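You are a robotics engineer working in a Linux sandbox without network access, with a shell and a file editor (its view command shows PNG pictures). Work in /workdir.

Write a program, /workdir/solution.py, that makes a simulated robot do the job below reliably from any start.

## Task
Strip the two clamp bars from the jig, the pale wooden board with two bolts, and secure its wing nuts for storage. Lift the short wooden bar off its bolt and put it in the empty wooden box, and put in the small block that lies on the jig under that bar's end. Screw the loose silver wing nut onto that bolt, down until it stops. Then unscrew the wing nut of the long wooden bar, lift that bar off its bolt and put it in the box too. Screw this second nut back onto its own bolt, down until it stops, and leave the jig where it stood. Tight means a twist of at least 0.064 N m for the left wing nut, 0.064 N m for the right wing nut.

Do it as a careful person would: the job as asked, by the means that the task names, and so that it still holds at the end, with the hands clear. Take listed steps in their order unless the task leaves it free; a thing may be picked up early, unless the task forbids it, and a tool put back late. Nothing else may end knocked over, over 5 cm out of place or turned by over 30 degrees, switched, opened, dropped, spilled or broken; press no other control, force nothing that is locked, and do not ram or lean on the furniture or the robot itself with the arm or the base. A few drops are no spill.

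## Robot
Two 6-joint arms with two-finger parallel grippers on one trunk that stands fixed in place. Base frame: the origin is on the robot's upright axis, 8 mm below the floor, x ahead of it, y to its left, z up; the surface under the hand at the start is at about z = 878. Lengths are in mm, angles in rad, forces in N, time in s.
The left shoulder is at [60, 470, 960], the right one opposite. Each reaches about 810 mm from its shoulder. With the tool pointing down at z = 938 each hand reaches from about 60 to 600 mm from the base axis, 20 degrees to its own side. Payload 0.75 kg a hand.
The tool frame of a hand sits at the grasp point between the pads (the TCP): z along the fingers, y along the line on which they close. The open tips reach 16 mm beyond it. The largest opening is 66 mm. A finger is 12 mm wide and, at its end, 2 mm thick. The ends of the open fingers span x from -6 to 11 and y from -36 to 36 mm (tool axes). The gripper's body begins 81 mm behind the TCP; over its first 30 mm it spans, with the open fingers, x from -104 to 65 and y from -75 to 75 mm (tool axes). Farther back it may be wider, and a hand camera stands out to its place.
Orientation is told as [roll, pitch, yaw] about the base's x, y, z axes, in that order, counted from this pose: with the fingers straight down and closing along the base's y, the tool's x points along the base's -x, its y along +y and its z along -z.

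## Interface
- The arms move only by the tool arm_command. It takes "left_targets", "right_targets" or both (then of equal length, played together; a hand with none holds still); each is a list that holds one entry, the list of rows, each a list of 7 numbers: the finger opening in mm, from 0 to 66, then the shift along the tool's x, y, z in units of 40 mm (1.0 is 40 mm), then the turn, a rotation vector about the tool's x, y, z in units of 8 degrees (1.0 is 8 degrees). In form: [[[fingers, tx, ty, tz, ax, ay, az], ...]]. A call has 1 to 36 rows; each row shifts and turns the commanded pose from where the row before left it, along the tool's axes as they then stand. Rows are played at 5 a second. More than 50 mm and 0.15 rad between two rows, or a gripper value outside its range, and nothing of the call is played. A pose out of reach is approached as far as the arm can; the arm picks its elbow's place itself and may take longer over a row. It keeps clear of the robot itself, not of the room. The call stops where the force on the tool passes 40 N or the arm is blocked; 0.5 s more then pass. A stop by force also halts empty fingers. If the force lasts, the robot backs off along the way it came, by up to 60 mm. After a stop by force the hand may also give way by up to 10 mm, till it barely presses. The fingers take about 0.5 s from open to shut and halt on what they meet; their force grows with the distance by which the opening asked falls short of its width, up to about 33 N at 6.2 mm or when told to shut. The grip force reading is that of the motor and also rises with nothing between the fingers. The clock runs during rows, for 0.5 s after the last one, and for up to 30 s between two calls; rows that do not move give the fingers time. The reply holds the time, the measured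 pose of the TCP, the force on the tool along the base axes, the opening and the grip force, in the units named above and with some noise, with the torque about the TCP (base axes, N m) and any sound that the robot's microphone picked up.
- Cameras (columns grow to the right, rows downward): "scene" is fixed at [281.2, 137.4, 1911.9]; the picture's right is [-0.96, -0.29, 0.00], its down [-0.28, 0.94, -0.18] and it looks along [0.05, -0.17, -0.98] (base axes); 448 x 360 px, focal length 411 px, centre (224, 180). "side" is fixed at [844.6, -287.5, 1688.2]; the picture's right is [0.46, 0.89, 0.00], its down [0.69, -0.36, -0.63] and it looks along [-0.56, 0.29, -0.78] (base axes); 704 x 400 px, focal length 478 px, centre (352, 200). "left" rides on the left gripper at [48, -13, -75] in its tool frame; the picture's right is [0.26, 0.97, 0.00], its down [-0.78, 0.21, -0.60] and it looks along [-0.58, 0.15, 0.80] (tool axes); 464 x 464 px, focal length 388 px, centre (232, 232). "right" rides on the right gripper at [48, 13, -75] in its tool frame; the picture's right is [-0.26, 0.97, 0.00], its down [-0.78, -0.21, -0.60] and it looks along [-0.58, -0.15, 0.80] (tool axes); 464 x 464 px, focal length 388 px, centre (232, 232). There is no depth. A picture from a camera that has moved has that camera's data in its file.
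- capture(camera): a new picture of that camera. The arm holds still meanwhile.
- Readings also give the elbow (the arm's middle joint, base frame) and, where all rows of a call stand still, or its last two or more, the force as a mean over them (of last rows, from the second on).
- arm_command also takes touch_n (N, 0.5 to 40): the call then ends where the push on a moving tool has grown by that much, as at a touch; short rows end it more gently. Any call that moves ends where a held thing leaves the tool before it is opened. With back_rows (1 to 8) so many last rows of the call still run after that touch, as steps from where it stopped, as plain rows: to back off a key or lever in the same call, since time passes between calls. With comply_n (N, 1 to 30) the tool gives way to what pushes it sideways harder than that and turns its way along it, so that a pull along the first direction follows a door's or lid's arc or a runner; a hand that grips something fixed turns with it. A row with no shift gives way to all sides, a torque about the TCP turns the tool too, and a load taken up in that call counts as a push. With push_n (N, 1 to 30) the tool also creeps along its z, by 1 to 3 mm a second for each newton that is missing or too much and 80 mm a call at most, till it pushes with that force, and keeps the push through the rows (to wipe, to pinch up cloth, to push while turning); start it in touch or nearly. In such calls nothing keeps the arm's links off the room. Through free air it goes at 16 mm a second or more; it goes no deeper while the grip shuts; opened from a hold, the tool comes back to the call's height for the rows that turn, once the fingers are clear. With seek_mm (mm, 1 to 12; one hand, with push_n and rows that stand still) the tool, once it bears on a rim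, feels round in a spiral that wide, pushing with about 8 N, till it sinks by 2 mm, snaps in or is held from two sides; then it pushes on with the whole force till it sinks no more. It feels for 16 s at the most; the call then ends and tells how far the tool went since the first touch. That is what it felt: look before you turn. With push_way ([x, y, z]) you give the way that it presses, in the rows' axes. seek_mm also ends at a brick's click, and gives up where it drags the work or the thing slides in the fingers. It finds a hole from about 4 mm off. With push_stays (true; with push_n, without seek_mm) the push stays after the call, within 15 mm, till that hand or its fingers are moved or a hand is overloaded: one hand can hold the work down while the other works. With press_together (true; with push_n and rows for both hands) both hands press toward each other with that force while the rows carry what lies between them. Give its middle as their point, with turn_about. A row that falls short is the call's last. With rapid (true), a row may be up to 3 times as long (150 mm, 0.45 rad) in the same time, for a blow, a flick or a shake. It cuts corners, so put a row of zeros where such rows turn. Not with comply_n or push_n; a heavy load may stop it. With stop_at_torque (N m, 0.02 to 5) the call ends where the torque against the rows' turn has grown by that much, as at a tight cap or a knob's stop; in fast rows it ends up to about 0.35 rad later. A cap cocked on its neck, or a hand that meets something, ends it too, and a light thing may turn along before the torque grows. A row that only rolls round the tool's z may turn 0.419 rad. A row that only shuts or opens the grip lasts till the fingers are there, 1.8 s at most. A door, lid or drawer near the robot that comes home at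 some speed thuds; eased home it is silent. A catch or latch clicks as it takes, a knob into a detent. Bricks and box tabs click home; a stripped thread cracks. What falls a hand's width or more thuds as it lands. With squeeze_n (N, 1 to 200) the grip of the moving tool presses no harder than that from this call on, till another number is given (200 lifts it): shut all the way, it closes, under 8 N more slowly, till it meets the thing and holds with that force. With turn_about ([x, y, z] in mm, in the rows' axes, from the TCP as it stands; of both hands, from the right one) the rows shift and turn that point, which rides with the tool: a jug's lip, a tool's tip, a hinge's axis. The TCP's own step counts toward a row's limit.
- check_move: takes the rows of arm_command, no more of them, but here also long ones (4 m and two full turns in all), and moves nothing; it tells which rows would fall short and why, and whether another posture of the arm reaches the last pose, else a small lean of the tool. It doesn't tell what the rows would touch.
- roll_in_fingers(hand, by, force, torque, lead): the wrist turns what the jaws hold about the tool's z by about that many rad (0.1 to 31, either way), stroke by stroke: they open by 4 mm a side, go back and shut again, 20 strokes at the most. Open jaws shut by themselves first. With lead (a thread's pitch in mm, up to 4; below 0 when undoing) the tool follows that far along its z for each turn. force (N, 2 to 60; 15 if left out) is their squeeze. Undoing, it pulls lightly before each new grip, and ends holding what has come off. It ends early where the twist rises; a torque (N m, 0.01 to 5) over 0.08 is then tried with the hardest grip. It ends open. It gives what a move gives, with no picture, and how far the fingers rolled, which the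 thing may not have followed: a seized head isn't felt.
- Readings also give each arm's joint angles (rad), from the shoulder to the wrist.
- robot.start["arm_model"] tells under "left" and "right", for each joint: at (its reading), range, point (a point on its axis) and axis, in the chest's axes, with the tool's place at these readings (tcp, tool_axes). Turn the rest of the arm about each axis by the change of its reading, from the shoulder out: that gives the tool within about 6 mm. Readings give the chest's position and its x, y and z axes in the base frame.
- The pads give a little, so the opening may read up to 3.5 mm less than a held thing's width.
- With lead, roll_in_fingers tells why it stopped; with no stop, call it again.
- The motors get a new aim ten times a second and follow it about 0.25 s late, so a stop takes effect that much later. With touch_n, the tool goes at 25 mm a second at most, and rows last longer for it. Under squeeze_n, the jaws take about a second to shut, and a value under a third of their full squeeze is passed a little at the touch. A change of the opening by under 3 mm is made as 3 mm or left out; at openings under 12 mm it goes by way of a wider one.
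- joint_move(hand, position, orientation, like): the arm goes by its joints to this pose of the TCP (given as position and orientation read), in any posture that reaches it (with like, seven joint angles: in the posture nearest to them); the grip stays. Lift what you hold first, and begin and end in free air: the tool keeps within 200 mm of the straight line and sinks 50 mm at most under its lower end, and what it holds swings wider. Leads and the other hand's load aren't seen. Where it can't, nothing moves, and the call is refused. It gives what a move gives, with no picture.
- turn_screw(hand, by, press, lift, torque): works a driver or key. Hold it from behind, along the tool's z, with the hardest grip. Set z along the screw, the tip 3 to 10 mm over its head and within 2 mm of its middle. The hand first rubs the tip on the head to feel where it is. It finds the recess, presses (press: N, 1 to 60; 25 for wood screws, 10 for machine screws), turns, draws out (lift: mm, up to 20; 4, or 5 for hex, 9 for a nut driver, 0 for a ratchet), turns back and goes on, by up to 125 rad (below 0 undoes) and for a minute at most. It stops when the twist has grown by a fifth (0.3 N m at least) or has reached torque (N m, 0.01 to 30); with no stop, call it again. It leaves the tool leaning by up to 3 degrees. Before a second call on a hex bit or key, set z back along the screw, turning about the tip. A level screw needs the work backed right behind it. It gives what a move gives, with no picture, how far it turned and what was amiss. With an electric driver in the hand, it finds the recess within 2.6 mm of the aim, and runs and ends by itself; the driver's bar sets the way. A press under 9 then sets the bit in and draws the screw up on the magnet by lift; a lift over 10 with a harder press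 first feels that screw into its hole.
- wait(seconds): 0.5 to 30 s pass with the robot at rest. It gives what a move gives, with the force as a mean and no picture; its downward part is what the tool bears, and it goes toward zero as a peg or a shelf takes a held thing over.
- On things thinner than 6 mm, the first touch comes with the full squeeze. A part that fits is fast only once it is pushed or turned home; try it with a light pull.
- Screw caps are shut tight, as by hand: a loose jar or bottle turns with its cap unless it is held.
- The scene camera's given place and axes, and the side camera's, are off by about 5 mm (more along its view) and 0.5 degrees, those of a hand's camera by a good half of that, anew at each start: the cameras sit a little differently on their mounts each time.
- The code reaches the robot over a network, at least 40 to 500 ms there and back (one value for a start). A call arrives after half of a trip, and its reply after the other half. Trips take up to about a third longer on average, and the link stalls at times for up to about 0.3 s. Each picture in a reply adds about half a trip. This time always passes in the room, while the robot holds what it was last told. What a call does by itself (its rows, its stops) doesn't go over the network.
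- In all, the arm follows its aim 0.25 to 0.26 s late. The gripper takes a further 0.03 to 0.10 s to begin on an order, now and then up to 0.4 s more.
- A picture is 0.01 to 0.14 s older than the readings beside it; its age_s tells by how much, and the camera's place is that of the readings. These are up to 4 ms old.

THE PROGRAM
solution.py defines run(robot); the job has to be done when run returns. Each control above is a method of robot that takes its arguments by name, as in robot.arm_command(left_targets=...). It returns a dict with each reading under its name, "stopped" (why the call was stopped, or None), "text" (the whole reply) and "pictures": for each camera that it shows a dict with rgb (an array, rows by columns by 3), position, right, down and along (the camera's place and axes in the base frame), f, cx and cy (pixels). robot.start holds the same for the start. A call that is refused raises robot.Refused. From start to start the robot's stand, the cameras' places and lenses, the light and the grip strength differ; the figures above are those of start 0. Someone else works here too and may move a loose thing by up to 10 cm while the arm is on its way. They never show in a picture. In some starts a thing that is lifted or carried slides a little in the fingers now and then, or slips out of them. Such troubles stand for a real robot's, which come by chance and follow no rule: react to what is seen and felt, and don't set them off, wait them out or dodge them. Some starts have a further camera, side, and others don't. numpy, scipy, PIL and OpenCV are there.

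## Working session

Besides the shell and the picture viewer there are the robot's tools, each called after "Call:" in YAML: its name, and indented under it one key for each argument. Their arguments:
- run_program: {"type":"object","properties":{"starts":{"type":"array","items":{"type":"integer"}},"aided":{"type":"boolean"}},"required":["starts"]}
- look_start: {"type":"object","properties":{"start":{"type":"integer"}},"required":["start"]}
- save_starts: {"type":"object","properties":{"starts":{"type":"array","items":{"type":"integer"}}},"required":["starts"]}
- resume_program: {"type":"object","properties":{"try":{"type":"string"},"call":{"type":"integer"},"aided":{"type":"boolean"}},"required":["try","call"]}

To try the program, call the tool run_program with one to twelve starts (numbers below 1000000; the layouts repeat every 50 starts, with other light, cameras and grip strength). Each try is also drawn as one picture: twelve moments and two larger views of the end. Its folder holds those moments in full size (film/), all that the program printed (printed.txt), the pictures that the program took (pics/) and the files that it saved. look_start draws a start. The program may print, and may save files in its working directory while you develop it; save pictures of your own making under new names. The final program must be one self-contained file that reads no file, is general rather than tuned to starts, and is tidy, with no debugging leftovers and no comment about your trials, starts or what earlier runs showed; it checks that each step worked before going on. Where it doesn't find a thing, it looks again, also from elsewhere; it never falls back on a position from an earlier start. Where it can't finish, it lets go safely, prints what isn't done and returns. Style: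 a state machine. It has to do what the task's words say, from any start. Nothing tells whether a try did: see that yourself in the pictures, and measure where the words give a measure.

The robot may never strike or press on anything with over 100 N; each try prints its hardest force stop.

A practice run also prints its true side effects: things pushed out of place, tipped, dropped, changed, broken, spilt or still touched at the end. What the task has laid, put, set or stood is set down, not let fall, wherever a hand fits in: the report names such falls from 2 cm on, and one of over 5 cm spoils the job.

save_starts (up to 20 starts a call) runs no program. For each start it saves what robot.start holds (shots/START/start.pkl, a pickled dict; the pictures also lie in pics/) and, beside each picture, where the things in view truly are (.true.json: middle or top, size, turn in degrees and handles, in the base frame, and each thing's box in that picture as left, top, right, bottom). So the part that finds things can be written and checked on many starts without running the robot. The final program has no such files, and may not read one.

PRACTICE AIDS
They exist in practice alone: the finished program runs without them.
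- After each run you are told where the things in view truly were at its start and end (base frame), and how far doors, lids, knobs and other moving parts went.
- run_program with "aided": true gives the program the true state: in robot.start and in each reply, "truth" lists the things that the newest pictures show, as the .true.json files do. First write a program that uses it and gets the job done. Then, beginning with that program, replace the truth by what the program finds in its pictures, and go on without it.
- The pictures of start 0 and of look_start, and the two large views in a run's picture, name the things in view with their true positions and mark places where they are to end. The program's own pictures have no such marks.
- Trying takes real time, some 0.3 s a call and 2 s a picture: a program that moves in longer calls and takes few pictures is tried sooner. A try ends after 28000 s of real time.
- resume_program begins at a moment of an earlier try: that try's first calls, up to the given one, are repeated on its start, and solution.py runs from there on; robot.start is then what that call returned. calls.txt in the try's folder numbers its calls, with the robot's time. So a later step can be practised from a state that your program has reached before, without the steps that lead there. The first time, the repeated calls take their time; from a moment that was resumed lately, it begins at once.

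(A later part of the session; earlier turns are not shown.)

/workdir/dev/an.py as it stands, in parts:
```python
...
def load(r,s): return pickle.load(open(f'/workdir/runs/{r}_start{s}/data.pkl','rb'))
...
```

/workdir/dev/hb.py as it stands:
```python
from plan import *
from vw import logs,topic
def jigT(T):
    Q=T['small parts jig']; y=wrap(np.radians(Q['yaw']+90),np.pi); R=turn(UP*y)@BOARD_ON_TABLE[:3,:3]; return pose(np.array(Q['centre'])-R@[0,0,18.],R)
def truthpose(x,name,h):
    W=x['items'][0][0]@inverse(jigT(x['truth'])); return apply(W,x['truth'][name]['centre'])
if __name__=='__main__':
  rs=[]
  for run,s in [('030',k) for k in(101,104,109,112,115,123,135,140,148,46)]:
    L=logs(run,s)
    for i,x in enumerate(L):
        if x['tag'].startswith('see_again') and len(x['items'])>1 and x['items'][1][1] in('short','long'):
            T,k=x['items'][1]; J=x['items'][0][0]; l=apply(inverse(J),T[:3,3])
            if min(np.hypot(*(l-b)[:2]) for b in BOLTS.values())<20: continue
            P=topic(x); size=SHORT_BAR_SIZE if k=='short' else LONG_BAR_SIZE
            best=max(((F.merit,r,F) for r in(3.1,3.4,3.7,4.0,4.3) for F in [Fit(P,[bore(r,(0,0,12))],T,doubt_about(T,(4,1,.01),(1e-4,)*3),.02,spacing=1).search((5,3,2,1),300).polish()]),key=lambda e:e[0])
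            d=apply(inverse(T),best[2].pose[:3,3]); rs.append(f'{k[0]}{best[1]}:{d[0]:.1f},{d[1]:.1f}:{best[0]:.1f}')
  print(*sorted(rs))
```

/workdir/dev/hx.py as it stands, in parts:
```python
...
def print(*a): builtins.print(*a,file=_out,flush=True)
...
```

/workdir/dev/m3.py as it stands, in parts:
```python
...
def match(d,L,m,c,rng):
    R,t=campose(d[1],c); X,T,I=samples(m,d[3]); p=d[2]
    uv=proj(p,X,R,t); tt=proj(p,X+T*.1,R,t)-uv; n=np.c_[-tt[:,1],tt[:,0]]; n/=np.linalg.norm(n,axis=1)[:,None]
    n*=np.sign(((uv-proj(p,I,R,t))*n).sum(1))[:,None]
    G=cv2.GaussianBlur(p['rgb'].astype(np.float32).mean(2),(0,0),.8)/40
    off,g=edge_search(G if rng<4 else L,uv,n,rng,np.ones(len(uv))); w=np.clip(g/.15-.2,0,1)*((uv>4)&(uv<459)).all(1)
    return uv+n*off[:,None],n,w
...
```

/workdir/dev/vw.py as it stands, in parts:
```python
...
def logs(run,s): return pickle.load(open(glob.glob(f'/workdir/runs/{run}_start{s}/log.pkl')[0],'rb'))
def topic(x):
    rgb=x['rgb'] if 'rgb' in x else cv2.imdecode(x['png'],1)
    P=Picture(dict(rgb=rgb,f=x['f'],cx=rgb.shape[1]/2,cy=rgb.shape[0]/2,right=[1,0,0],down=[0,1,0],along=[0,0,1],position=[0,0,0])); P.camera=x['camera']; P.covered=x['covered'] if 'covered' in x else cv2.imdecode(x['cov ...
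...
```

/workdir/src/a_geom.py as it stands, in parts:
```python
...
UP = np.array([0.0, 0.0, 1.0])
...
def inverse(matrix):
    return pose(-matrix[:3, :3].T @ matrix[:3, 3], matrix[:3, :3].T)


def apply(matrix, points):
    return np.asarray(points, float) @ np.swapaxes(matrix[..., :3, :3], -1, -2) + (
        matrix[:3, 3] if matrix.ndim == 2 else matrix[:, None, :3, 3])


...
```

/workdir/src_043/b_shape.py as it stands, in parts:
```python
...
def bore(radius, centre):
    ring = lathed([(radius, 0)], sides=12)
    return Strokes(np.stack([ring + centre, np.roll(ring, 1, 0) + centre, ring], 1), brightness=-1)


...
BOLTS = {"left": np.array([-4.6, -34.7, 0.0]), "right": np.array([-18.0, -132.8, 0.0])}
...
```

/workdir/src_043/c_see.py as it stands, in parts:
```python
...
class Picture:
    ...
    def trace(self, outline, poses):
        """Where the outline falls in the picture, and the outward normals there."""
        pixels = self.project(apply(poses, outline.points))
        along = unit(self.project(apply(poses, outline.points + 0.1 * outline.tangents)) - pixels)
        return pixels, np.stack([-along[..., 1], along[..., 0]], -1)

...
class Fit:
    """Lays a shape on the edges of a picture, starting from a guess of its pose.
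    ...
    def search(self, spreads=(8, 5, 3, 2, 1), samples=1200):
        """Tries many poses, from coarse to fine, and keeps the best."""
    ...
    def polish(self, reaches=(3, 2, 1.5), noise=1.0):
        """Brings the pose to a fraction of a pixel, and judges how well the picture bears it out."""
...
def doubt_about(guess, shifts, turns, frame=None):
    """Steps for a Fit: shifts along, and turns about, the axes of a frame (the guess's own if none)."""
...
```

```bash
cd /workdir/dev && cat > jumps2.py <<'E'
import pickle,glob,sys,numpy as np
n=0
for f in sorted(glob.glob('/workdir/runs/0*_start*/trace.pkl')):
    T=pickle.load(open(f,'rb')); n+=1
    for a,e in zip(T,T[1:]):
        for nm in a['truth']:
            if not a['truth'][nm] or not e['truth'][nm]: continue
            p,q=(np.array(x['truth'][nm]['centre']) for x in(a,e)); d=q-p
            dj=np.subtract(e['truth']['small parts jig']['centre'],a['truth']['small parts jig']['centre'])
            if np.hypot(*d[:2])>14 and abs(d[2])<8 and (nm=='small parts jig' or np.linalg.norm(dj)<5) and not {'drag_jig','swing_jig','rake','put','stroke','tug','leaves_bolt','put_on'}&set(e['st']) and (e['o']>33 or nm in('kit box','small parts jig')):
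                print(f.split('/')[-2],nm[:9],e['n'],d.astype(int),'/'.join(e['st'][-6:-2]),'o',round(e['o']),'dist',[int(np.linalg.norm(x['tool'][:3,3]-p)) for x in(a,e)])
print(n)
E
python jumps2.py | cut -c1-140 | head -50; cd ..; for f in runs/03[0-9]*/out.txt runs/046*/out.txt; do grep -A2 -E "released" $f | grep -A1 " box " | grep again | sed "s|^|$(echo $f | cut -d/ -f2) |"; done > /tmp/ag.txt; wc -l < /tmp/ag.txt; grep NO /tmp/ag.txt | sed 's/  */ /g'
```

```text
030_start101 heel bloc 112 [ 139 -146    3] stow/stow/travel/go o 35 dist [33, 224]
030_start109 heel bloc 123 [  77 -128    6] stow/stow/travel/go o 35 dist [22, 161]
031_start214 heel bloc 128 [  67 -160    6] stow/stow/travel/go o 35 dist [15, 165]
031_start46 heel bloc 104 [14 41  2] _run_module_as_main/_run_code/<module>/run o 50 dist [105, 105]
031_start46 heel bloc 411 [ 14 -13   1] _run_module_as_main/_run_code/<module>/run o 50 dist [99, 100]
032_start1 heel bloc 108 [ 135 -142   -1] stow/stow/travel/go o 35 dist [30, 205]
032_start16 heel bloc 89 [  24 -139    4] run/main/travel/go o 35 dist [40, 170]
032_start31 heel bloc 114 [  37 -148   -7] run/main/travel/go o 35 dist [25, 149]
032_start46 kit box 124 [16 21  0] main/attempt/fix/take o 6 dist [133, 133]
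034_start16 heel bloc 92 [  28 -141   -1] run/main/travel/go o 35 dist [34, 170]
035_start1 heel bloc 110 [ 136 -139    6] stow/stow/travel/go o 35 dist [30, 205]
035_start324 long hold 828 [-4 78 -1] take/pick/travel/go o 43 dist [86, 51]
038_start322 heel bloc 115 [  59 -113   -5] stow/stow/travel/go o 35 dist [24, 148]
039_start436 heel bloc 110 [  41 -121    0] stow/stow/travel/go o 35 dist [21, 142]
039_start442 heel bloc 113 [  68 -113    7] stow/stow/travel/go o 35 dist [19, 133]
046_start502 heel bloc 144 [  73 -131    3] stow/stow/travel/go o 35 dist [32, 164]
046_start506 long hold 775 [ 2 30  0] take/pick/travel/go o 43 dist [87, 51]
046_start510 heel bloc 112 [  62 -126    3] stow/stow/travel/go o 35 dist [14, 148]
046_start517 heel bloc 112 [ 141 -115    5] stow/stow/travel/go o 35 dist [21, 194]
97
181
030_start135 80 again long bar NO m0.31 s0.28 v0.84 e-7,-3,7 t31
046_start506 82 again long bar NO m0.54 s0.38 v1.00 e-3,-17,-27 t21
```

```bash
cd /workdir/dev && cat > hh.py <<'E'
from hb import *
import re,collections
C=collections.Counter(); M=[]
for d in sorted(sum((glob.glob(f'/workdir/runs/{r}*') for r in sys.argv[1:]),[])):
    run,s=d.split('/')[-1].split('_start')
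    try: L=logs(run,s); TR=pickle.load(open(d+'/trace.pkl','rb'))
    except Exception: continue
    txt={int(m[1]):m[2] for l in open(d+'/out.txt') for m in [re.match(r'\s+(\d+) (again.*)',l)] if m}
    for i,x in enumerate(L):
        if x['tag'].startswith('see_again') and len(x['items'])>1:
            e=[e for e in TR if e['n']<=int(x['tag'].split(' c')[1])][-1]; T,k=x['items'][1]
            if 'pick' not in e['st'] or np.linalg.norm(e['tool'][:3,3]-T[:3,3])>62 or e['o']>60: continue
            J=x['items'][0][0]; onb=k in('short','long') and min(np.hypot(*(apply(inverse(J),T[:3,3])-b)[:2]) for b in BOLTS.values())<10
            C[k,onb,'NO' in txt[i]]+=1
            if 'NO' in txt[i] and k[0]!='n': print(run,s,i,onb,txt[i])
            if k in('short','long') and not onb:
                h=Fit(topic(x),[bore(3.75,UP*12)],T,doubt_about(T,(3,.5,.1),np.full(3,1e-3)),.05).search((3,2,1),200).polish(); M.append(round(h.merit,2))
                if h.merit<.45: print('hole',run,s,i,f'{h.merit:.2f} v{h.seen:.1f}',txt[i])
print(sorted(C.items())); print(sorted(M))
E
python hh.py 03 046 | sed 's/np.float64//g; s/np.False_/F/g; s/np.True_/T/g' | cut -c1-900
```

```text
hole 030 3 16 -0.08 v1.0 again short bar  m0.34 s0.66 v0.80 e198,-14,30 t0
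hole 030 46 16 0.04 v1.0 again short bar  m0.24 s0.47 v0.75 e-18,6,-3 t175
hole 031 11 32 -0.09 v1.0 again short bar  m0.43 s0.57 v1.00 e0,3,1 t150
031 16 51 False again block NO m0.23 s0.41 v1.00 e-93,-252,-5 t90
032 31 42 False again block NO m0.30 s0.54 v1.00 e-60,-268,-13 t90
032 31 47 False again block NO m0.31 s0.46 v1.00 e51,-270,-7 t90
035 324 68 False again long bar NO m0.08 s0.25 v0.48 e3,-82,-0 t5
hole 035 324 68 0.01 v1.0 again long bar NO m0.08 s0.25 v0.48 e3,-82,-0 t5
hole 046 506 79 -0.11 v1.0 again long bar  m0.27 s0.64 v0.76 e3,-29,1 t5
[(('block', False, False), 97), (('block', False, True), 2), (('block1', False, False), 4), (('block1', False, True), 1), (('long', F, False), 53), (('long', F, True), 1), (('long', T, False), 50), (('nut', False, False), 201), (('nut', False, True), 2), (('nut1', False, False), 3), (('nut1', False, True), 2), (('short', F, False), 104), (('short', T, False), 89), (('short1', False, False), 15)]
[(-0.11), (-0.09), (-0.08), (0.01), (0.04), (0.55), (0.57), (0.6), (0.62), (0.62), (0.62), (0.62), (0.63), (0.63), (0.64), (0.66), (0.66), (0.67), (0.67), (0.67), (0.67), (0.67), (0.67), (0.67), (0.67), (0.68), (0.68), (0.68), (0.68), (0.69), (0.69), (0.69), (0.7), (0.7), (0.7), (0.7), (0.71), (0.71), (0.71), (0.71), (0.71), (0.71), (0.72), (0.72), (0.72), (0.72), (0.72), (0.72), (0.72), (0.72), (0.72), (0.72), (0.72), (0.73), (0.73), (0.73), (0.73), (0.73), (0.73), (0.73), (0.73), (0.73), (0.73), (0.73), (0.74), (0.74), (0.74), (0.74), (0.74), (0.74), (0.74), (0.74), (0.74), (0.74), (0.74), (0.74), (0.75), (0.75), (0.75), (0.75), (0.75), (0.75), (0.75), (0.75), (0.75), (0.75), (0.76), (0.76), (0.76), (0.76), (0.76), (0.76), (0.76), (0.76), (0.77), (0.77), (0.77), (0.77), (0.77), (0.77), (0.77), (0.77), (0.77), (0.78), (0.78), (0.78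), (0.78), (0.78), (0.78), (0.78), (0.78), (0.78), (0.78
```

```bash
cd /workdir && ls && wc src/*.py && cat src/f_move.py
```

```text
dev
mkx.sh
o.sh
o2.sh
pics
runs
s.sh
shots
solution.py
src
src_029
src_031
src_035
src_038
src_043
start0
    87    348   2561 src/a_geom.py
   184   1244   9321 src/b_shape.py
   219   1338  11688 src/c_see.py
   343   1919  17310 src/d_arm.py
   326   2138  17961 src/e_bench.py
   496   3012  25448 src/f_move.py
   260   1518  12891 src/g_nuts.py
   184    768   8026 src/h_job.py
  2099  12285 105206 total

# ---------------------------------------------------------------- choosing grips

LEANS = np.arange(-40, 41, 5.0)     # degrees about the line on which the fingers close
TIP_GAP = 3.5                       # how far the fingertips stay above a thing's underside
PLAY, LEAST_PLAY = 16.0, 8.0        # how much wider than a thing the fingers open, to take it and to let it go
LANE = flat_pose(-8, 18, BOX_FLOOR, np.radians(75))     # the part of the box that is kept free for the long bar
NEVER = np.inf


def crowding(room):
    return np.where(room < 2, NEVER, 3 * np.maximum(12 - room, 0) ** 2 - 0.2 * np.minimum(room, 40))


class Grip:
    """One way to hold a thing: across one of its level axes, with the hand leaned about that axis.

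    tool is the hand's pose in the thing's frame. For a toppled nut the fingertips go right down to the ground.
    """

    def __init__(self, thing, axis, sign, lean, offset=0.0):
        by_hub = thing.is_nut and axis == 1
        self.thing, self.lean = thing, lean
        self.width = NUT_HUB if by_hub else thing.size[axis]
        self.makeshift = by_hub or offset != 0      # good only for moving the thing to where there is more room
        self.cost = lean ** 2 / 5 + offset ** 2
        closing = sign * np.eye(3)[axis]
        along = turn(closing * np.radians(lean)) @ -UP
        tool = pose(rotation=np.column_stack([np.cross(closing, along), closing, along])) @ pose(-UP * (FINGERTIP - 4))
        lowest = min(apply(tool, hand_points(0)[:8]), key=lambda point: point[2])
        if thing.is_nut and thing.face:
            self.tool = pose(-lowest * (0, 1, 1)) @ tool
        else:
            self.tool = pose((offset, 0, TIP_GAP + 2.5 * (thing.is_nut and not by_hub) - lowest[2])) @ tool

    def costs(self, bench, arm, places, rise=20.0, play=PLAY):
        """How awkward it is for an arm to hold the thing so at each of these poses, and to rise from there."""
        tools = places @ self.tool
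        able = arm.reaches(tools, rise)
        costs = np.full(len(tools), NEVER)
        if able.any():
            points = apply(tools[able], np.vstack([hand_points(self.width + play), hand_points(self.width)[:8]]))
            floor = np.minimum(bench.headroom(places[able, None, :3, 3]), 0) - 2
            costs[able] = np.where(bench.headroom(points) < floor, NEVER, self.cost + arm.roll_for(tools[able]) ** 2
                                   + crowding(bench.room(points, self.thing)))
        return costs


def grips_for(thing, makeshift):
    axes = [0] if thing.is_nut and thing.face else [axis for axis in (0, 1) if thing.size[axis] + PLAY < OPEN]
    grips = [Grip(thing, axis, sign, lean, offset) for axis in axes for sign in (-1, 1) for lean in LEANS
             for offset in (0, -20, 20, -40, 40) if abs(offset) < thing.size[0] / 2.5]
    return sorted((grip for grip in grips if makeshift or not grip.makeshift), key=lambda grip: grip.cost)


def best_grips(bench, arm, offers, places):
    """For each pose the least cost and the grip for it, out of offers of grips with a cost of their own."""
    best, chosen = np.full(len(places), NEVER), np.full(len(places), None)
    for grip, extra in offers.items():
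        unsettled = np.flatnonzero(best > grip.cost + extra)
        costs = grip.costs(bench, arm, places[unsettled]) + extra
        better = costs < best[unsettled]
        best[unsettled[better]], chosen[unsettled[better]] = costs[better], grip
    return best, chosen


def free_places(bench, thing):
    """Poses on the board where a thing can be set down for a while, and how cramped or near the edge each is."""
    margin = 20 + thing.size[0] / 20
    xs, ys = (np.linspace(margin - half, half - margin, int(half / 7)) for half in BOARD_SIZE[:2] / 2)
    places = np.concatenate(grid(bench.jig, xs, ys, np.radians(np.arange(0, 360, 15))))
    places = places[bench.inland(places[:, :3, 3]) > 0]
    rim = np.minimum(bench.inset(places[:, :3, 3]), bench.inland(places[:, :3, 3]) + 15)
    costs = (crowding(bench.room(apply(places, thing.underside), thing) - 4)
             + np.maximum(20 + thing.size[0] / 6 - rim, 0) ** 2 / 2)
    return places[costs < NEVER], costs[costs < NEVER]


def box_places(bench, thing):
    """Poses for a thing in the box, on its floor or else on what lies there, and how cramped each is."""
    lane, layers = bench.box @ LANE, (0.0, BLOCK_SIZE[2])
    if thing is bench.long_bar:
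        steps = np.arange(-8, 8.1, 4.0)
        places = grid(lane, steps, steps, np.radians([-8, 0, 8, 172, 180, 188]), layers)
    else:
        step, twist = (14.0, 45) if thing is bench.block else (5.0, 15)
        places = grid(raised(bench.box, BOX_FLOOR), np.arange(-35, 35.1, step), np.arange(-70, 70.1, 14.0),
                      np.radians(np.arange(0, 360, twist)))
    places = np.concatenate(places)
    points = apply(places, thing.underside + UP * 6)
    room = bench.room(points, thing)
    if thing is not bench.long_bar:
        room = np.minimum(room, gap(points, lane, bench.long_bar.corners))
    costs = crowding(np.minimum(room, 12)) + 600 * (places[:, 2, 3] > lane[2, 3] + 7)
    return places[costs < NEVER], costs[costs < NEVER]


def fingertip_poses(tip, bearings, leans):
    """Poses of the tool with the shut fingertips on a point, for bearings and leans in degrees."""
    return np.array([pose(tip, turn(UP * bearing) @ turn([0, -lean, 0]) @ TOOL_DOWN @ turn(UP * spin)) @ FROM_FINGERTIP
                     for bearing in np.radians(bearings) for lean in np.radians(leans)
                     for spin in np.radians(range(0, 360, 30))])


def rake_shifts(bench, thing):
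    """Level shifts that take a thing away from what hems it in and from the board's edge, the best first."""
    on_board = bench.over_board(thing.middle)
    ways = turn(np.outer(np.radians(range(0, 360, 5)), UP))[:, 0]
    shifts = ways[:, None] * np.arange(0, 26 if on_board else 61, 5.0)[:, None]
    points = apply(thing.pose, thing.underside + UP * 6) + shifts[:, :, None]
    edge = bench.inset(points) * (1 if on_board else -1)
    rooms = np.stack([bench.room(points[..., None, :], thing), edge]).clip(max=30)
    least = np.minimum.accumulate(rooms.min(-1), axis=-1)
    free = (least > np.minimum(least[..., :1], 2) - 3).all(0) & (bench.inland(thing.middle + shifts) > -15)
    lengths = np.linalg.norm(shifts, axis=-1)
    gains = (rooms - rooms[:, :, :1]).sum(0).mean(-1) - lengths / 30
    useful = free & (lengths > 18 if thing.is_nut else gains > 0)
    return shifts[useful][np.argsort(-gains[useful])]


def rake_plan(bench, arms, thing):
    """The arm, its first pose and the shift with which the shut fingertips move a thing clear.

    They push a nut from behind, and rest on top of anything else.
    """
    tip = apply(thing.pose, UP * (thing.size[2] - 12 * thing.is_nut))
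    tools, hand = fingertip_poses(tip, range(0, 360, 45), range(0, 31, 15)), hand_points(0)
    for shift in rake_shifts(bench, thing)[::3]:
        run_up = 22 * unit(shift) * thing.is_nut
        path = np.array([pose(offset) @ tools for offset in np.linspace(-run_up, shift - run_up, 3)])
        points = np.hstack([apply(poses, hand) for poses in path])
        room = np.where(bench.headroom(points) > -5, bench.room(points, thing), 0)
        costs = np.array([np.where(arm.reaches(path, 20).all(0), crowding(room) + 900 * tools[:, 2, 2], NEVER)
                          + arm.roll_for(tools) ** 2 + 20 * abs(tools[:, :3, 0] @ unit(shift)) for arm in arms])
        if costs.min() < NEVER:
            number, best = np.unravel_index(costs.argmin(), costs.shape)
            return arms[number], path[0, best], shift
    raise Missing(thing, f"no hand can get hold of the {thing.name}")


def brace_pose(bench, arm, side):
    """A pose with the shut fingers on a near corner of the board, clear of a hand that turns above a bolt."""
    edges = apply(bench.jig, [[(x, y, 0) for x in range(-76, -30, 6)] for y in (-163, 140)])
    tips = [edge[np.argmax(bench.inland(edge) > -12)] for edge in edges]
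    tools = np.concatenate([fingertip_poses(tip, range(-90, 91, 15), range(10, 51, 10)) for tip in tips])
    tools = tools[arm.reaches(tools, 75)]
    hand = hand_points(0)
    points = apply(tools, hand)
    away = np.linalg.norm(apply(inverse(bench.bolt(side)), points)[..., :2], axis=-1).min(-1) - TURNING_HAND
    room = np.minimum(bench.room(points), bench.headroom(points[:, hand[:, 2] < -20]) - 10)
    spare = np.minimum(away, room).clip(max=30) - 10 * tools[:, 2, 2]
    return tools[np.argmax(spare)] if (np.minimum(away, room) > 15).any() else None


# ---------------------------------------------------------------- fetching and carrying

CLEARANCE = 16.0
EMPTY = 7.5         # with a smaller opening than this the fingers hold nothing
BRACE_FORCE, RAKE_FORCE = 12.0, 4.0
NEAR_VIEW, SEARCH_VIEW, BOX_VIEW = 175.0, 250.0, 330.0      # how far the camera is from what it looks at


class Porter:
    """Finds, picks up, carries and sets down the loose things, with one hand at a time."""

    def __init__(self, robot, bench):
        self.robot, self.bench = robot, bench
        self.arms = [Arm(robot, "left"), Arm(robot, "right")]
        self.arm = self.load = None
        self.helper = None          # the other arm, while it holds the jig down

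    def use(self, arm):
        """Parks the hand that was at work, to make way for this one."""
        if self.arm not in (arm, None):
            self.travel(self.arm.parked)
        self.arm = arm

    def brace(self, side):
        """Has the other hand hold the jig down while this one works a bolt, where there is room for both."""
        helper = next(arm for arm in self.arms if arm is not self.arm)
        post = brace_pose(self.bench, helper, side)
        if self.helper is None and post is not None:
            self.helper = helper
            helper.move(raised(post, 70), 0)
            helper.move(raised(post, 15), pace=15.0)
            helper.settle(raised(post, 15), 3.0, 5.0, 2)
            helper.move(post, pace=8.0)
            helper.send([[0] * 7] * 8, push_n=BRACE_FORCE, push_way=helper.downward, push_stays=True)

    def unbrace(self):
        helper, self.helper = self.helper, None
        if helper:
            helper.move(raised(helper.tool, 85), pace=15.0)
            helper.move(helper.parked)

    def lift_needed(self, tool):
        """How much higher than this pose the hand and its load are clear of everything."""
        points = hand_points(self.arm.opening)
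        if self.load:
            points = np.vstack([points, apply(self.load.held, self.load.underside)])
        points = apply(tool, points)
        lift = max(0.0, CLEARANCE - self.bench.headroom(points))
        while self.bench.room(points + UP * lift) < CLEARANCE:
            lift += 4.0
        return lift

    def within_reach(self, tool):
        return self.arm.leaned(tool, reach=EASY_REACH + 10)

    def go(self, target, **options):
        stopped = self.arm.move(self.within_reach(target), **options)
        self.check_load()
        if stopped and "reach" not in stopped and "left the tool" not in stopped:
            raise Setback(f"the {self.arm.side} hand was {stopped}")

    def clear_level(self, *ends):
        """How high both ends of a crossing must be for all of it to be clear. A hand that swings round dips."""
        arm, level = self.arm, -np.inf
        for _ in range(8):
            start, goal = (arm.joints_for(self.within_reach(raised(end, max(level - end[2, 3], 0)))) for end in ends)
            path = [arm.tool_at(joints) for joints in [start] + arm.path(start, goal, 15.0)]
            low = [max(tool[2, 3], level) + lift for tool in path for lift in [self.lift_needed(tool)] if lift > 0.5]
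            if not low:
                break
            level = max(low) + 2
        return level

    def travel(self, target):
        """Rises as far as needed, and crosses over to a pose or to the first clear place above it."""
        self.unbrace()
        start, target = self.arm.tool, raised(target, self.lift_needed(self.within_reach(target)))
        level = self.clear_level(start, target)
        if level > start[2, 3]:
            self.go(raised(start, level - start[2, 3] + 1), pace=20.0)
        self.go(raised(target, max(level - target[2, 3], 0)))
        if level > target[2, 3] + 5:
            self.go(target)

    def view(self, point, distance, bearing=None):
        self.travel(self.arm.view_pose(point, distance, bearing))
        if self.arm.opening < OPEN - 4:
            self.arm.grip(OPEN)
        return self.arm.look()

    def view_box(self, box):
        self.use(self.arms[1])
        return self.view(apply(box, (0, -40, BOX_SIZE[2])), BOX_VIEW, heading(self.bench.table) + np.pi / 2)

    def overview(self, camera="scene"):
        return Picture(self.robot.capture(camera=camera)["pictures"][camera])

    def nearest_arm(self, point):
        return min(self.arms, key=lambda arm: np.linalg.norm(point - arm.shoulder) - 120 * (arm is self.arm))

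    def find(self, thing, centre):
        """Looks for a loose thing at a place, and then from places farther and farther around it."""
        centre = np.r_[centre[:2], self.bench.ground(centre)]
        nearer = np.clip(self.bench.inland(centre) + TABLE_LIP / 2, 30, 110)
        spots = [centre + self.bench.table[:3, :2] @ (x, y)
                 for x in (0, -nearer, 110) for y in (0, -110, 110, -220, 220)]
        for spot in sorted(spots, key=lambda spot: np.linalg.norm(spot - centre) + 0.6 * np.linalg.norm(spot[:2])):
            self.use(self.nearest_arm(spot))
            if self.bench.see_lying(self.view(spot, SEARCH_VIEW), thing, spot):
                if self.bench.confirm(self.view(thing.middle, NEAR_VIEW + thing.size[0] / 3), thing):
                    return
        thing.pose = None
        raise Setback(f"the {thing.name} is nowhere to be seen")

    def check_load(self):
        load = self.load
        if load:
            load.pose = self.arm.tool @ load.held
            if self.arm.opening < EMPTY or "left the tool" in (self.arm.reply["stopped"] or ""):
                self.arm.grip(0)
                if self.arm.opening < EMPTY:
                    self.load = load.held = None
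                    self.arm.grip(30)
                    raise Missing(load, f"the {load.name} slipped out of the hand")

    def pick(self, arm, grip):
        thing, bench = grip.thing, self.bench
        thing.misses += 1
        self.use(arm)
        axes = (thing.pose @ grip.tool)[:3, :3]
        self.travel(arm.facing(thing.middle + axes[:, 0] * thing.size[0] / 5, NEAR_VIEW + thing.size[0] / 3, axes))
        if arm.opening < OPEN - 4:
            arm.grip(OPEN)
        if not bench.see_again(arm.look(), thing):
            raise Missing(thing, f"the {thing.name} is no longer where it was")
        arm.grip(grip.width + PLAY)
        self.travel(raised(thing.pose @ grip.tool, 30))
        close = raised(thing.pose @ grip.tool, thing.size[2] + 3)
        self.go(close, pace=15.0)
        arm.settle(close, 2.0, 4.0, 3)
        if (arm.tool - close)[2, 3] > 15:
            raise Missing(thing, f"something is in the way to the {thing.name}")
        if not bench.see_again(arm.look(), thing, 10 if thing.is_nut else 4) and thing.is_nut:
            raise Missing(thing, f"the {thing.name} is no longer where it was")
        arm.lower(thing.pose @ grip.tool)
        sunk = (thing.pose @ grip.tool - arm.tool)[2, 3]
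        if thing.is_nut and not thing.face and sunk > 4:
            arm.move(close, pace=8.0)
            arm.lower(raised(thing.pose @ grip.tool, sunk / 2))
        arm.grip(0)
        if not -4 < arm.opening - grip.width < 2:
            arm.grip(grip.width + PLAY)
            raise Missing(thing, f"the fingers did not close on the {thing.name}")
        self.load, thing.held = thing, inverse(arm.tool) @ thing.pose
        thing.held[1, 3] = thing.misses = 0
        if thing.bolt:
            way = bench.jig[:3, 2] * (BOLT_HEIGHT + 12 - bench.height(thing))
            self.go(pose(way) @ arm.tool, pace=5.0)
            thing.bolt = None

    def rake(self, thing):
        """Slides a thing that cannot be gripped to where there is more room."""
        thing.misses = 0
        arm, tool, shift = rake_plan(self.bench, self.arms, thing)
        self.use(arm)
        self.travel(raised(tool, 30))
        arm.grip(0)
        arm.settle(raised(tool, 15), 2.0, 4.0, 3)
        arm.lower(tool)
        press = {} if thing.is_nut else {"push_n": RAKE_FORCE, "push_way": arm.downward}
        arm.send([[0] * 7] * 8, **press)
        arm.move(pose(shift) @ arm.tool, pace=4.0, **press)
        arm.move(raised(arm.tool, 25), pace=8.0)
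        thing.pose = pose(shift) @ thing.pose

    def put(self, place, play=PLAY):
        """Sets the load down at a pose, and lets go of it."""
        arm, thing = self.arm, self.load
        self.travel(raised(place @ inverse(thing.held), 25))
        self.bench.see_held(arm.look(), thing, arm.tool)
        target = place @ inverse(thing.held)
        self.go(raised(target, 18), pace=15.0)
        arm.settle(raised(target, 18), 2.0, 15.0, 2)
        self.check_load()
        arm.lower(target, 3.0)
        self.check_load()
        if (arm.tool - target)[2, 3] > 17:
            thing.misses += 1
            if thing.misses < 2:
                raise Setback(f"something is in the way of the {thing.name}")
            self.release(OPEN / 2)
            raise Missing(thing, f"the {thing.name} is caught on something")
        self.release(play)

    def release(self, play):
        thing = self.load
        self.arm.grip(min(self.arm.opening + play, OPEN))
        thing.held = self.load = None
        thing.misses = 0
        thing.pose = self.bench.resting(thing, thing.pose[None, :3, 3], heading(thing.pose))[0]

    def let_down(self):
        """Lowers the load onto whatever is under it, and lets go of it."""
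        points = apply(self.load.pose, self.load.underside)[None]
        self.arm.lower(raised(self.arm.tool, (self.bench.relief(points, self.load) - points[..., 2]).max()), 3.0)
        self.release(PLAY)

    def set_aside(self):
        """Sets the load down on a roomy part of the board that is easy to reach."""
        arm, thing = self.arm, self.load
        places = free_places(self.bench, thing)[0]
        tools = places @ inverse(thing.held)
        room = self.bench.room(apply(tools, hand_points(OPEN)[::3]), thing)
        rim = self.bench.inset(places[:, :3, 3])
        costs = (np.linalg.norm((tools - arm.tool)[:, :3, 3], axis=1) + 30 * abs(arm.roll_for(tools))
                 - 5 * np.minimum(room, 35) - 3 * np.minimum(rim, 50)
                 + 10 * np.maximum(arm.stretch(tools) - EASY_REACH + 15, 0))
        self.put(places[np.argmin(costs)])

    def plan(self, thing, wanted, grips):
        """The cost, the arm and the grip for taking a thing, and where to set it down for a new grip, if need be."""
        bench, rise = self.bench, 60.0 if thing.bolt else 20.0
        here = {arm: {grip: grip.costs(bench, arm, thing.pose[None], rise)[0] for grip in grips} for arm in self.arms}
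        there = {arm: {grip: NEVER if grip.makeshift else wanted(arm, grip) for grip in grips} for arm in self.arms}
        plans = [(here[arm][grip] + there[arm][grip], arm, grip, None) for arm in self.arms for grip in grips]
        if min(plan[0] for plan in plans) > 300:
            places, cramped = free_places(bench, thing)
            onward = np.min([best_grips(bench, arm, there[arm], places)[0] for arm in self.arms], axis=0)
            onward += cramped + 300 + np.linalg.norm(places[:, :3, 3] - thing.middle, axis=1) / 50
            places, onward = places[onward < NEVER], onward[onward < NEVER]
            for arm in self.arms if len(places) else []:
                costs, chosen = best_grips(bench, arm, here[arm], places)
                best = np.argmin(costs + onward)
                plans.append((costs[best] + onward[best], arm, chosen[best], places[best]))
        return min(plans, key=lambda plan: plan[0])

    def take(self, thing, wanted):
        """Gets a thing into a hand, by way of the other hand where need be.

        wanted(arm, grip) tells the cost of going on with that grip.
        """
        for _ in range(3):
            cost, arm, grip, place = self.plan(thing, wanted, grips_for(thing, makeshift=False))
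            if cost == NEVER:
                cost, arm, grip, place = self.plan(thing, wanted, grips_for(thing, makeshift=True))
            if cost == NEVER and thing.bolt:
                raise Missing(thing, f"no hand can get hold of the {thing.name}")
            if cost == NEVER or (thing.misses > 1 and not thing.bolt):
                self.rake(thing)
                raise Missing(thing, f"the {thing.name} had to be slid clear first")
            self.pick(arm, grip)
            if place is None:
                return grip
            self.put(place)
        raise Setback(f"the {thing.name} does not come within reach")

    def stow(self, thing):
        """Puts a thing in the box."""
        bench = self.bench

        def best_place(arm, grip, places, cramped):
            costs = grip.costs(bench, arm, places, 60.0, LEAST_PLAY) + cramped
            return (costs.min(), places[np.argmin(costs)]) if len(places) else (NEVER, None)

        choice = box_places(bench, thing)
        grip = self.take(thing, lambda arm, grip: best_place(arm, grip, *choice)[0] / 2)
        slot = inverse(bench.box) @ best_place(self.arm, grip, *choice)[1]
        for _ in range(2):
            self.travel(raised(bench.box @ slot @ grip.tool, BOX_SIZE[2] + 15))
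            if not bench.box_moved(self.overview()):
                break
        if self.arm.stretch(bench.box @ slot @ grip.tool) > FULL_REACH:
            raise Setback("the box has been moved out of this hand's reach")
        self.put(bench.box @ slot, LEAST_PLAY)
        place, picture = thing.pose, self.view_box(bench.box)
        bench.see_box(picture, bench.box, 20, support=0.6)
        thing.pose = place
        bench.see_again(picture, thing)
        if not bench.in_box(thing):
            raise Missing(thing, f"the {thing.name} does not lie in the box")

    def stand_up(self, nut):
        """Takes a toppled nut with the hand leaned one way, and lets it settle with the hand leaned the other."""
        if nut.face > 1:
            self.rake(nut)
            raise Missing(nut, f"the {nut.name} had to be tipped off its wing first")
        bench, rim = self.bench, apply(TOPPLED, (0, NUT_SIZE[1] / 2, 1))
        places, cramped = free_places(bench, nut)
        roomy = bench.over_board(places[:, :3, 3], 45)
        places = places[roomy] @ pose(rim + UP, turn([np.radians(72), 0, 0])) @ pose(-rim)

        def costs(arm, grip):
            return grip.costs(bench, arm, places) + cramped[roomy] if grip.tool[1, 2] < -0.4 else np.array([NEVER])

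        grip = self.take(nut, lambda arm, grip: costs(arm, grip).min())
        self.put(places[np.argmin(costs(self.arm, grip))])
        self.find(nut, nut.middle)
        if nut.face:
            raise Setback(f"the {nut.name} fell back on its side")

    def drag_jig(self, side, shift):
        """Pinches the top of a bolt and drags the jig by it."""
        bench, shift = self.bench, shift * (1, 1, 0)
        pinch = bench.bolt(side, BOLT_HEIGHT - (8 if bench.nuts[side].bolt else 13))
        ends = [pinch[:3, 3], pinch[:3, 3] + shift]
        arm = min(self.arms, key=lambda arm: np.linalg.norm(ends - arm.shoulder, axis=1).max())
        self.use(arm)
        far = max(ends, key=lambda end: np.linalg.norm(end - arm.shoulder))
        tool = arm.leaned(arm.upright(far) @ FROM_FINGERTIP, far, EASY_REACH - 15)
        hold = inverse(bench.jig) @ pose(ends[0] - far) @ tool
        self.travel(raised(bench.jig @ hold, 30))
        arm.grip(44)
        if not bench.see_jig(arm.look(), side, 9.0):
            raise Setback(f"the {side} bolt is not where it should be")
        arm.settle(raised(bench.jig @ hold, 12), 2.0, 4.0, 3)
        arm.lower(bench.jig @ hold)
        arm.grip(0)
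        if arm.opening > 2:
            target = pose(shift) @ arm.tool
            arm.move(target, pace=4.0)
            arm.settle(target, 2.0, 5.0, 2)
            bench.place_jig(pose(shift) @ bench.jig)
        arm.grip(44)

    def swing_jig(self, angle):
        """Turns the jig about its right end, by pushing its left end along with the shut fingers."""
        bench, arm, way = self.bench, self.arms[0], np.sign(angle)
        pivot = apply(bench.jig, (0, -150, 0))
        edge = apply(bench.jig, (way * BOARD_SIZE[0] / 2, 140, -BOARD_SIZE[2] + 2 - 3 * (way > 0)))
        push = -way * unit(bench.jig[:3, 0] * (1, 1, 0))
        edge[2] += 3 * (bench.inland(edge) < -15)
        self.use(arm)
        start, end = (arm.leaned(pose(tip, turn(UP * heading(bench.jig)) @ TOOL_DOWN) @ FROM_FINGERTIP, tip,
                                 EASY_REACH - 15)
                      for tip in (edge - 22 * push, edge + (290 * abs(angle) - 6) * push))
        self.travel(raised(start, 30))
        arm.grip(0)
        arm.settle(raised(start, 15), 3.0, 5.0, 2)
        arm.lower(start, 3.0)
        arm.move(end, pace=4.0)
        arm.move(pose(10 * (UP - push)) @ arm.tool, pace=8.0)
        bench.place_jig(pose(pivot, turn(UP * angle)) @ pose(-pivot) @ bench.jig)
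```

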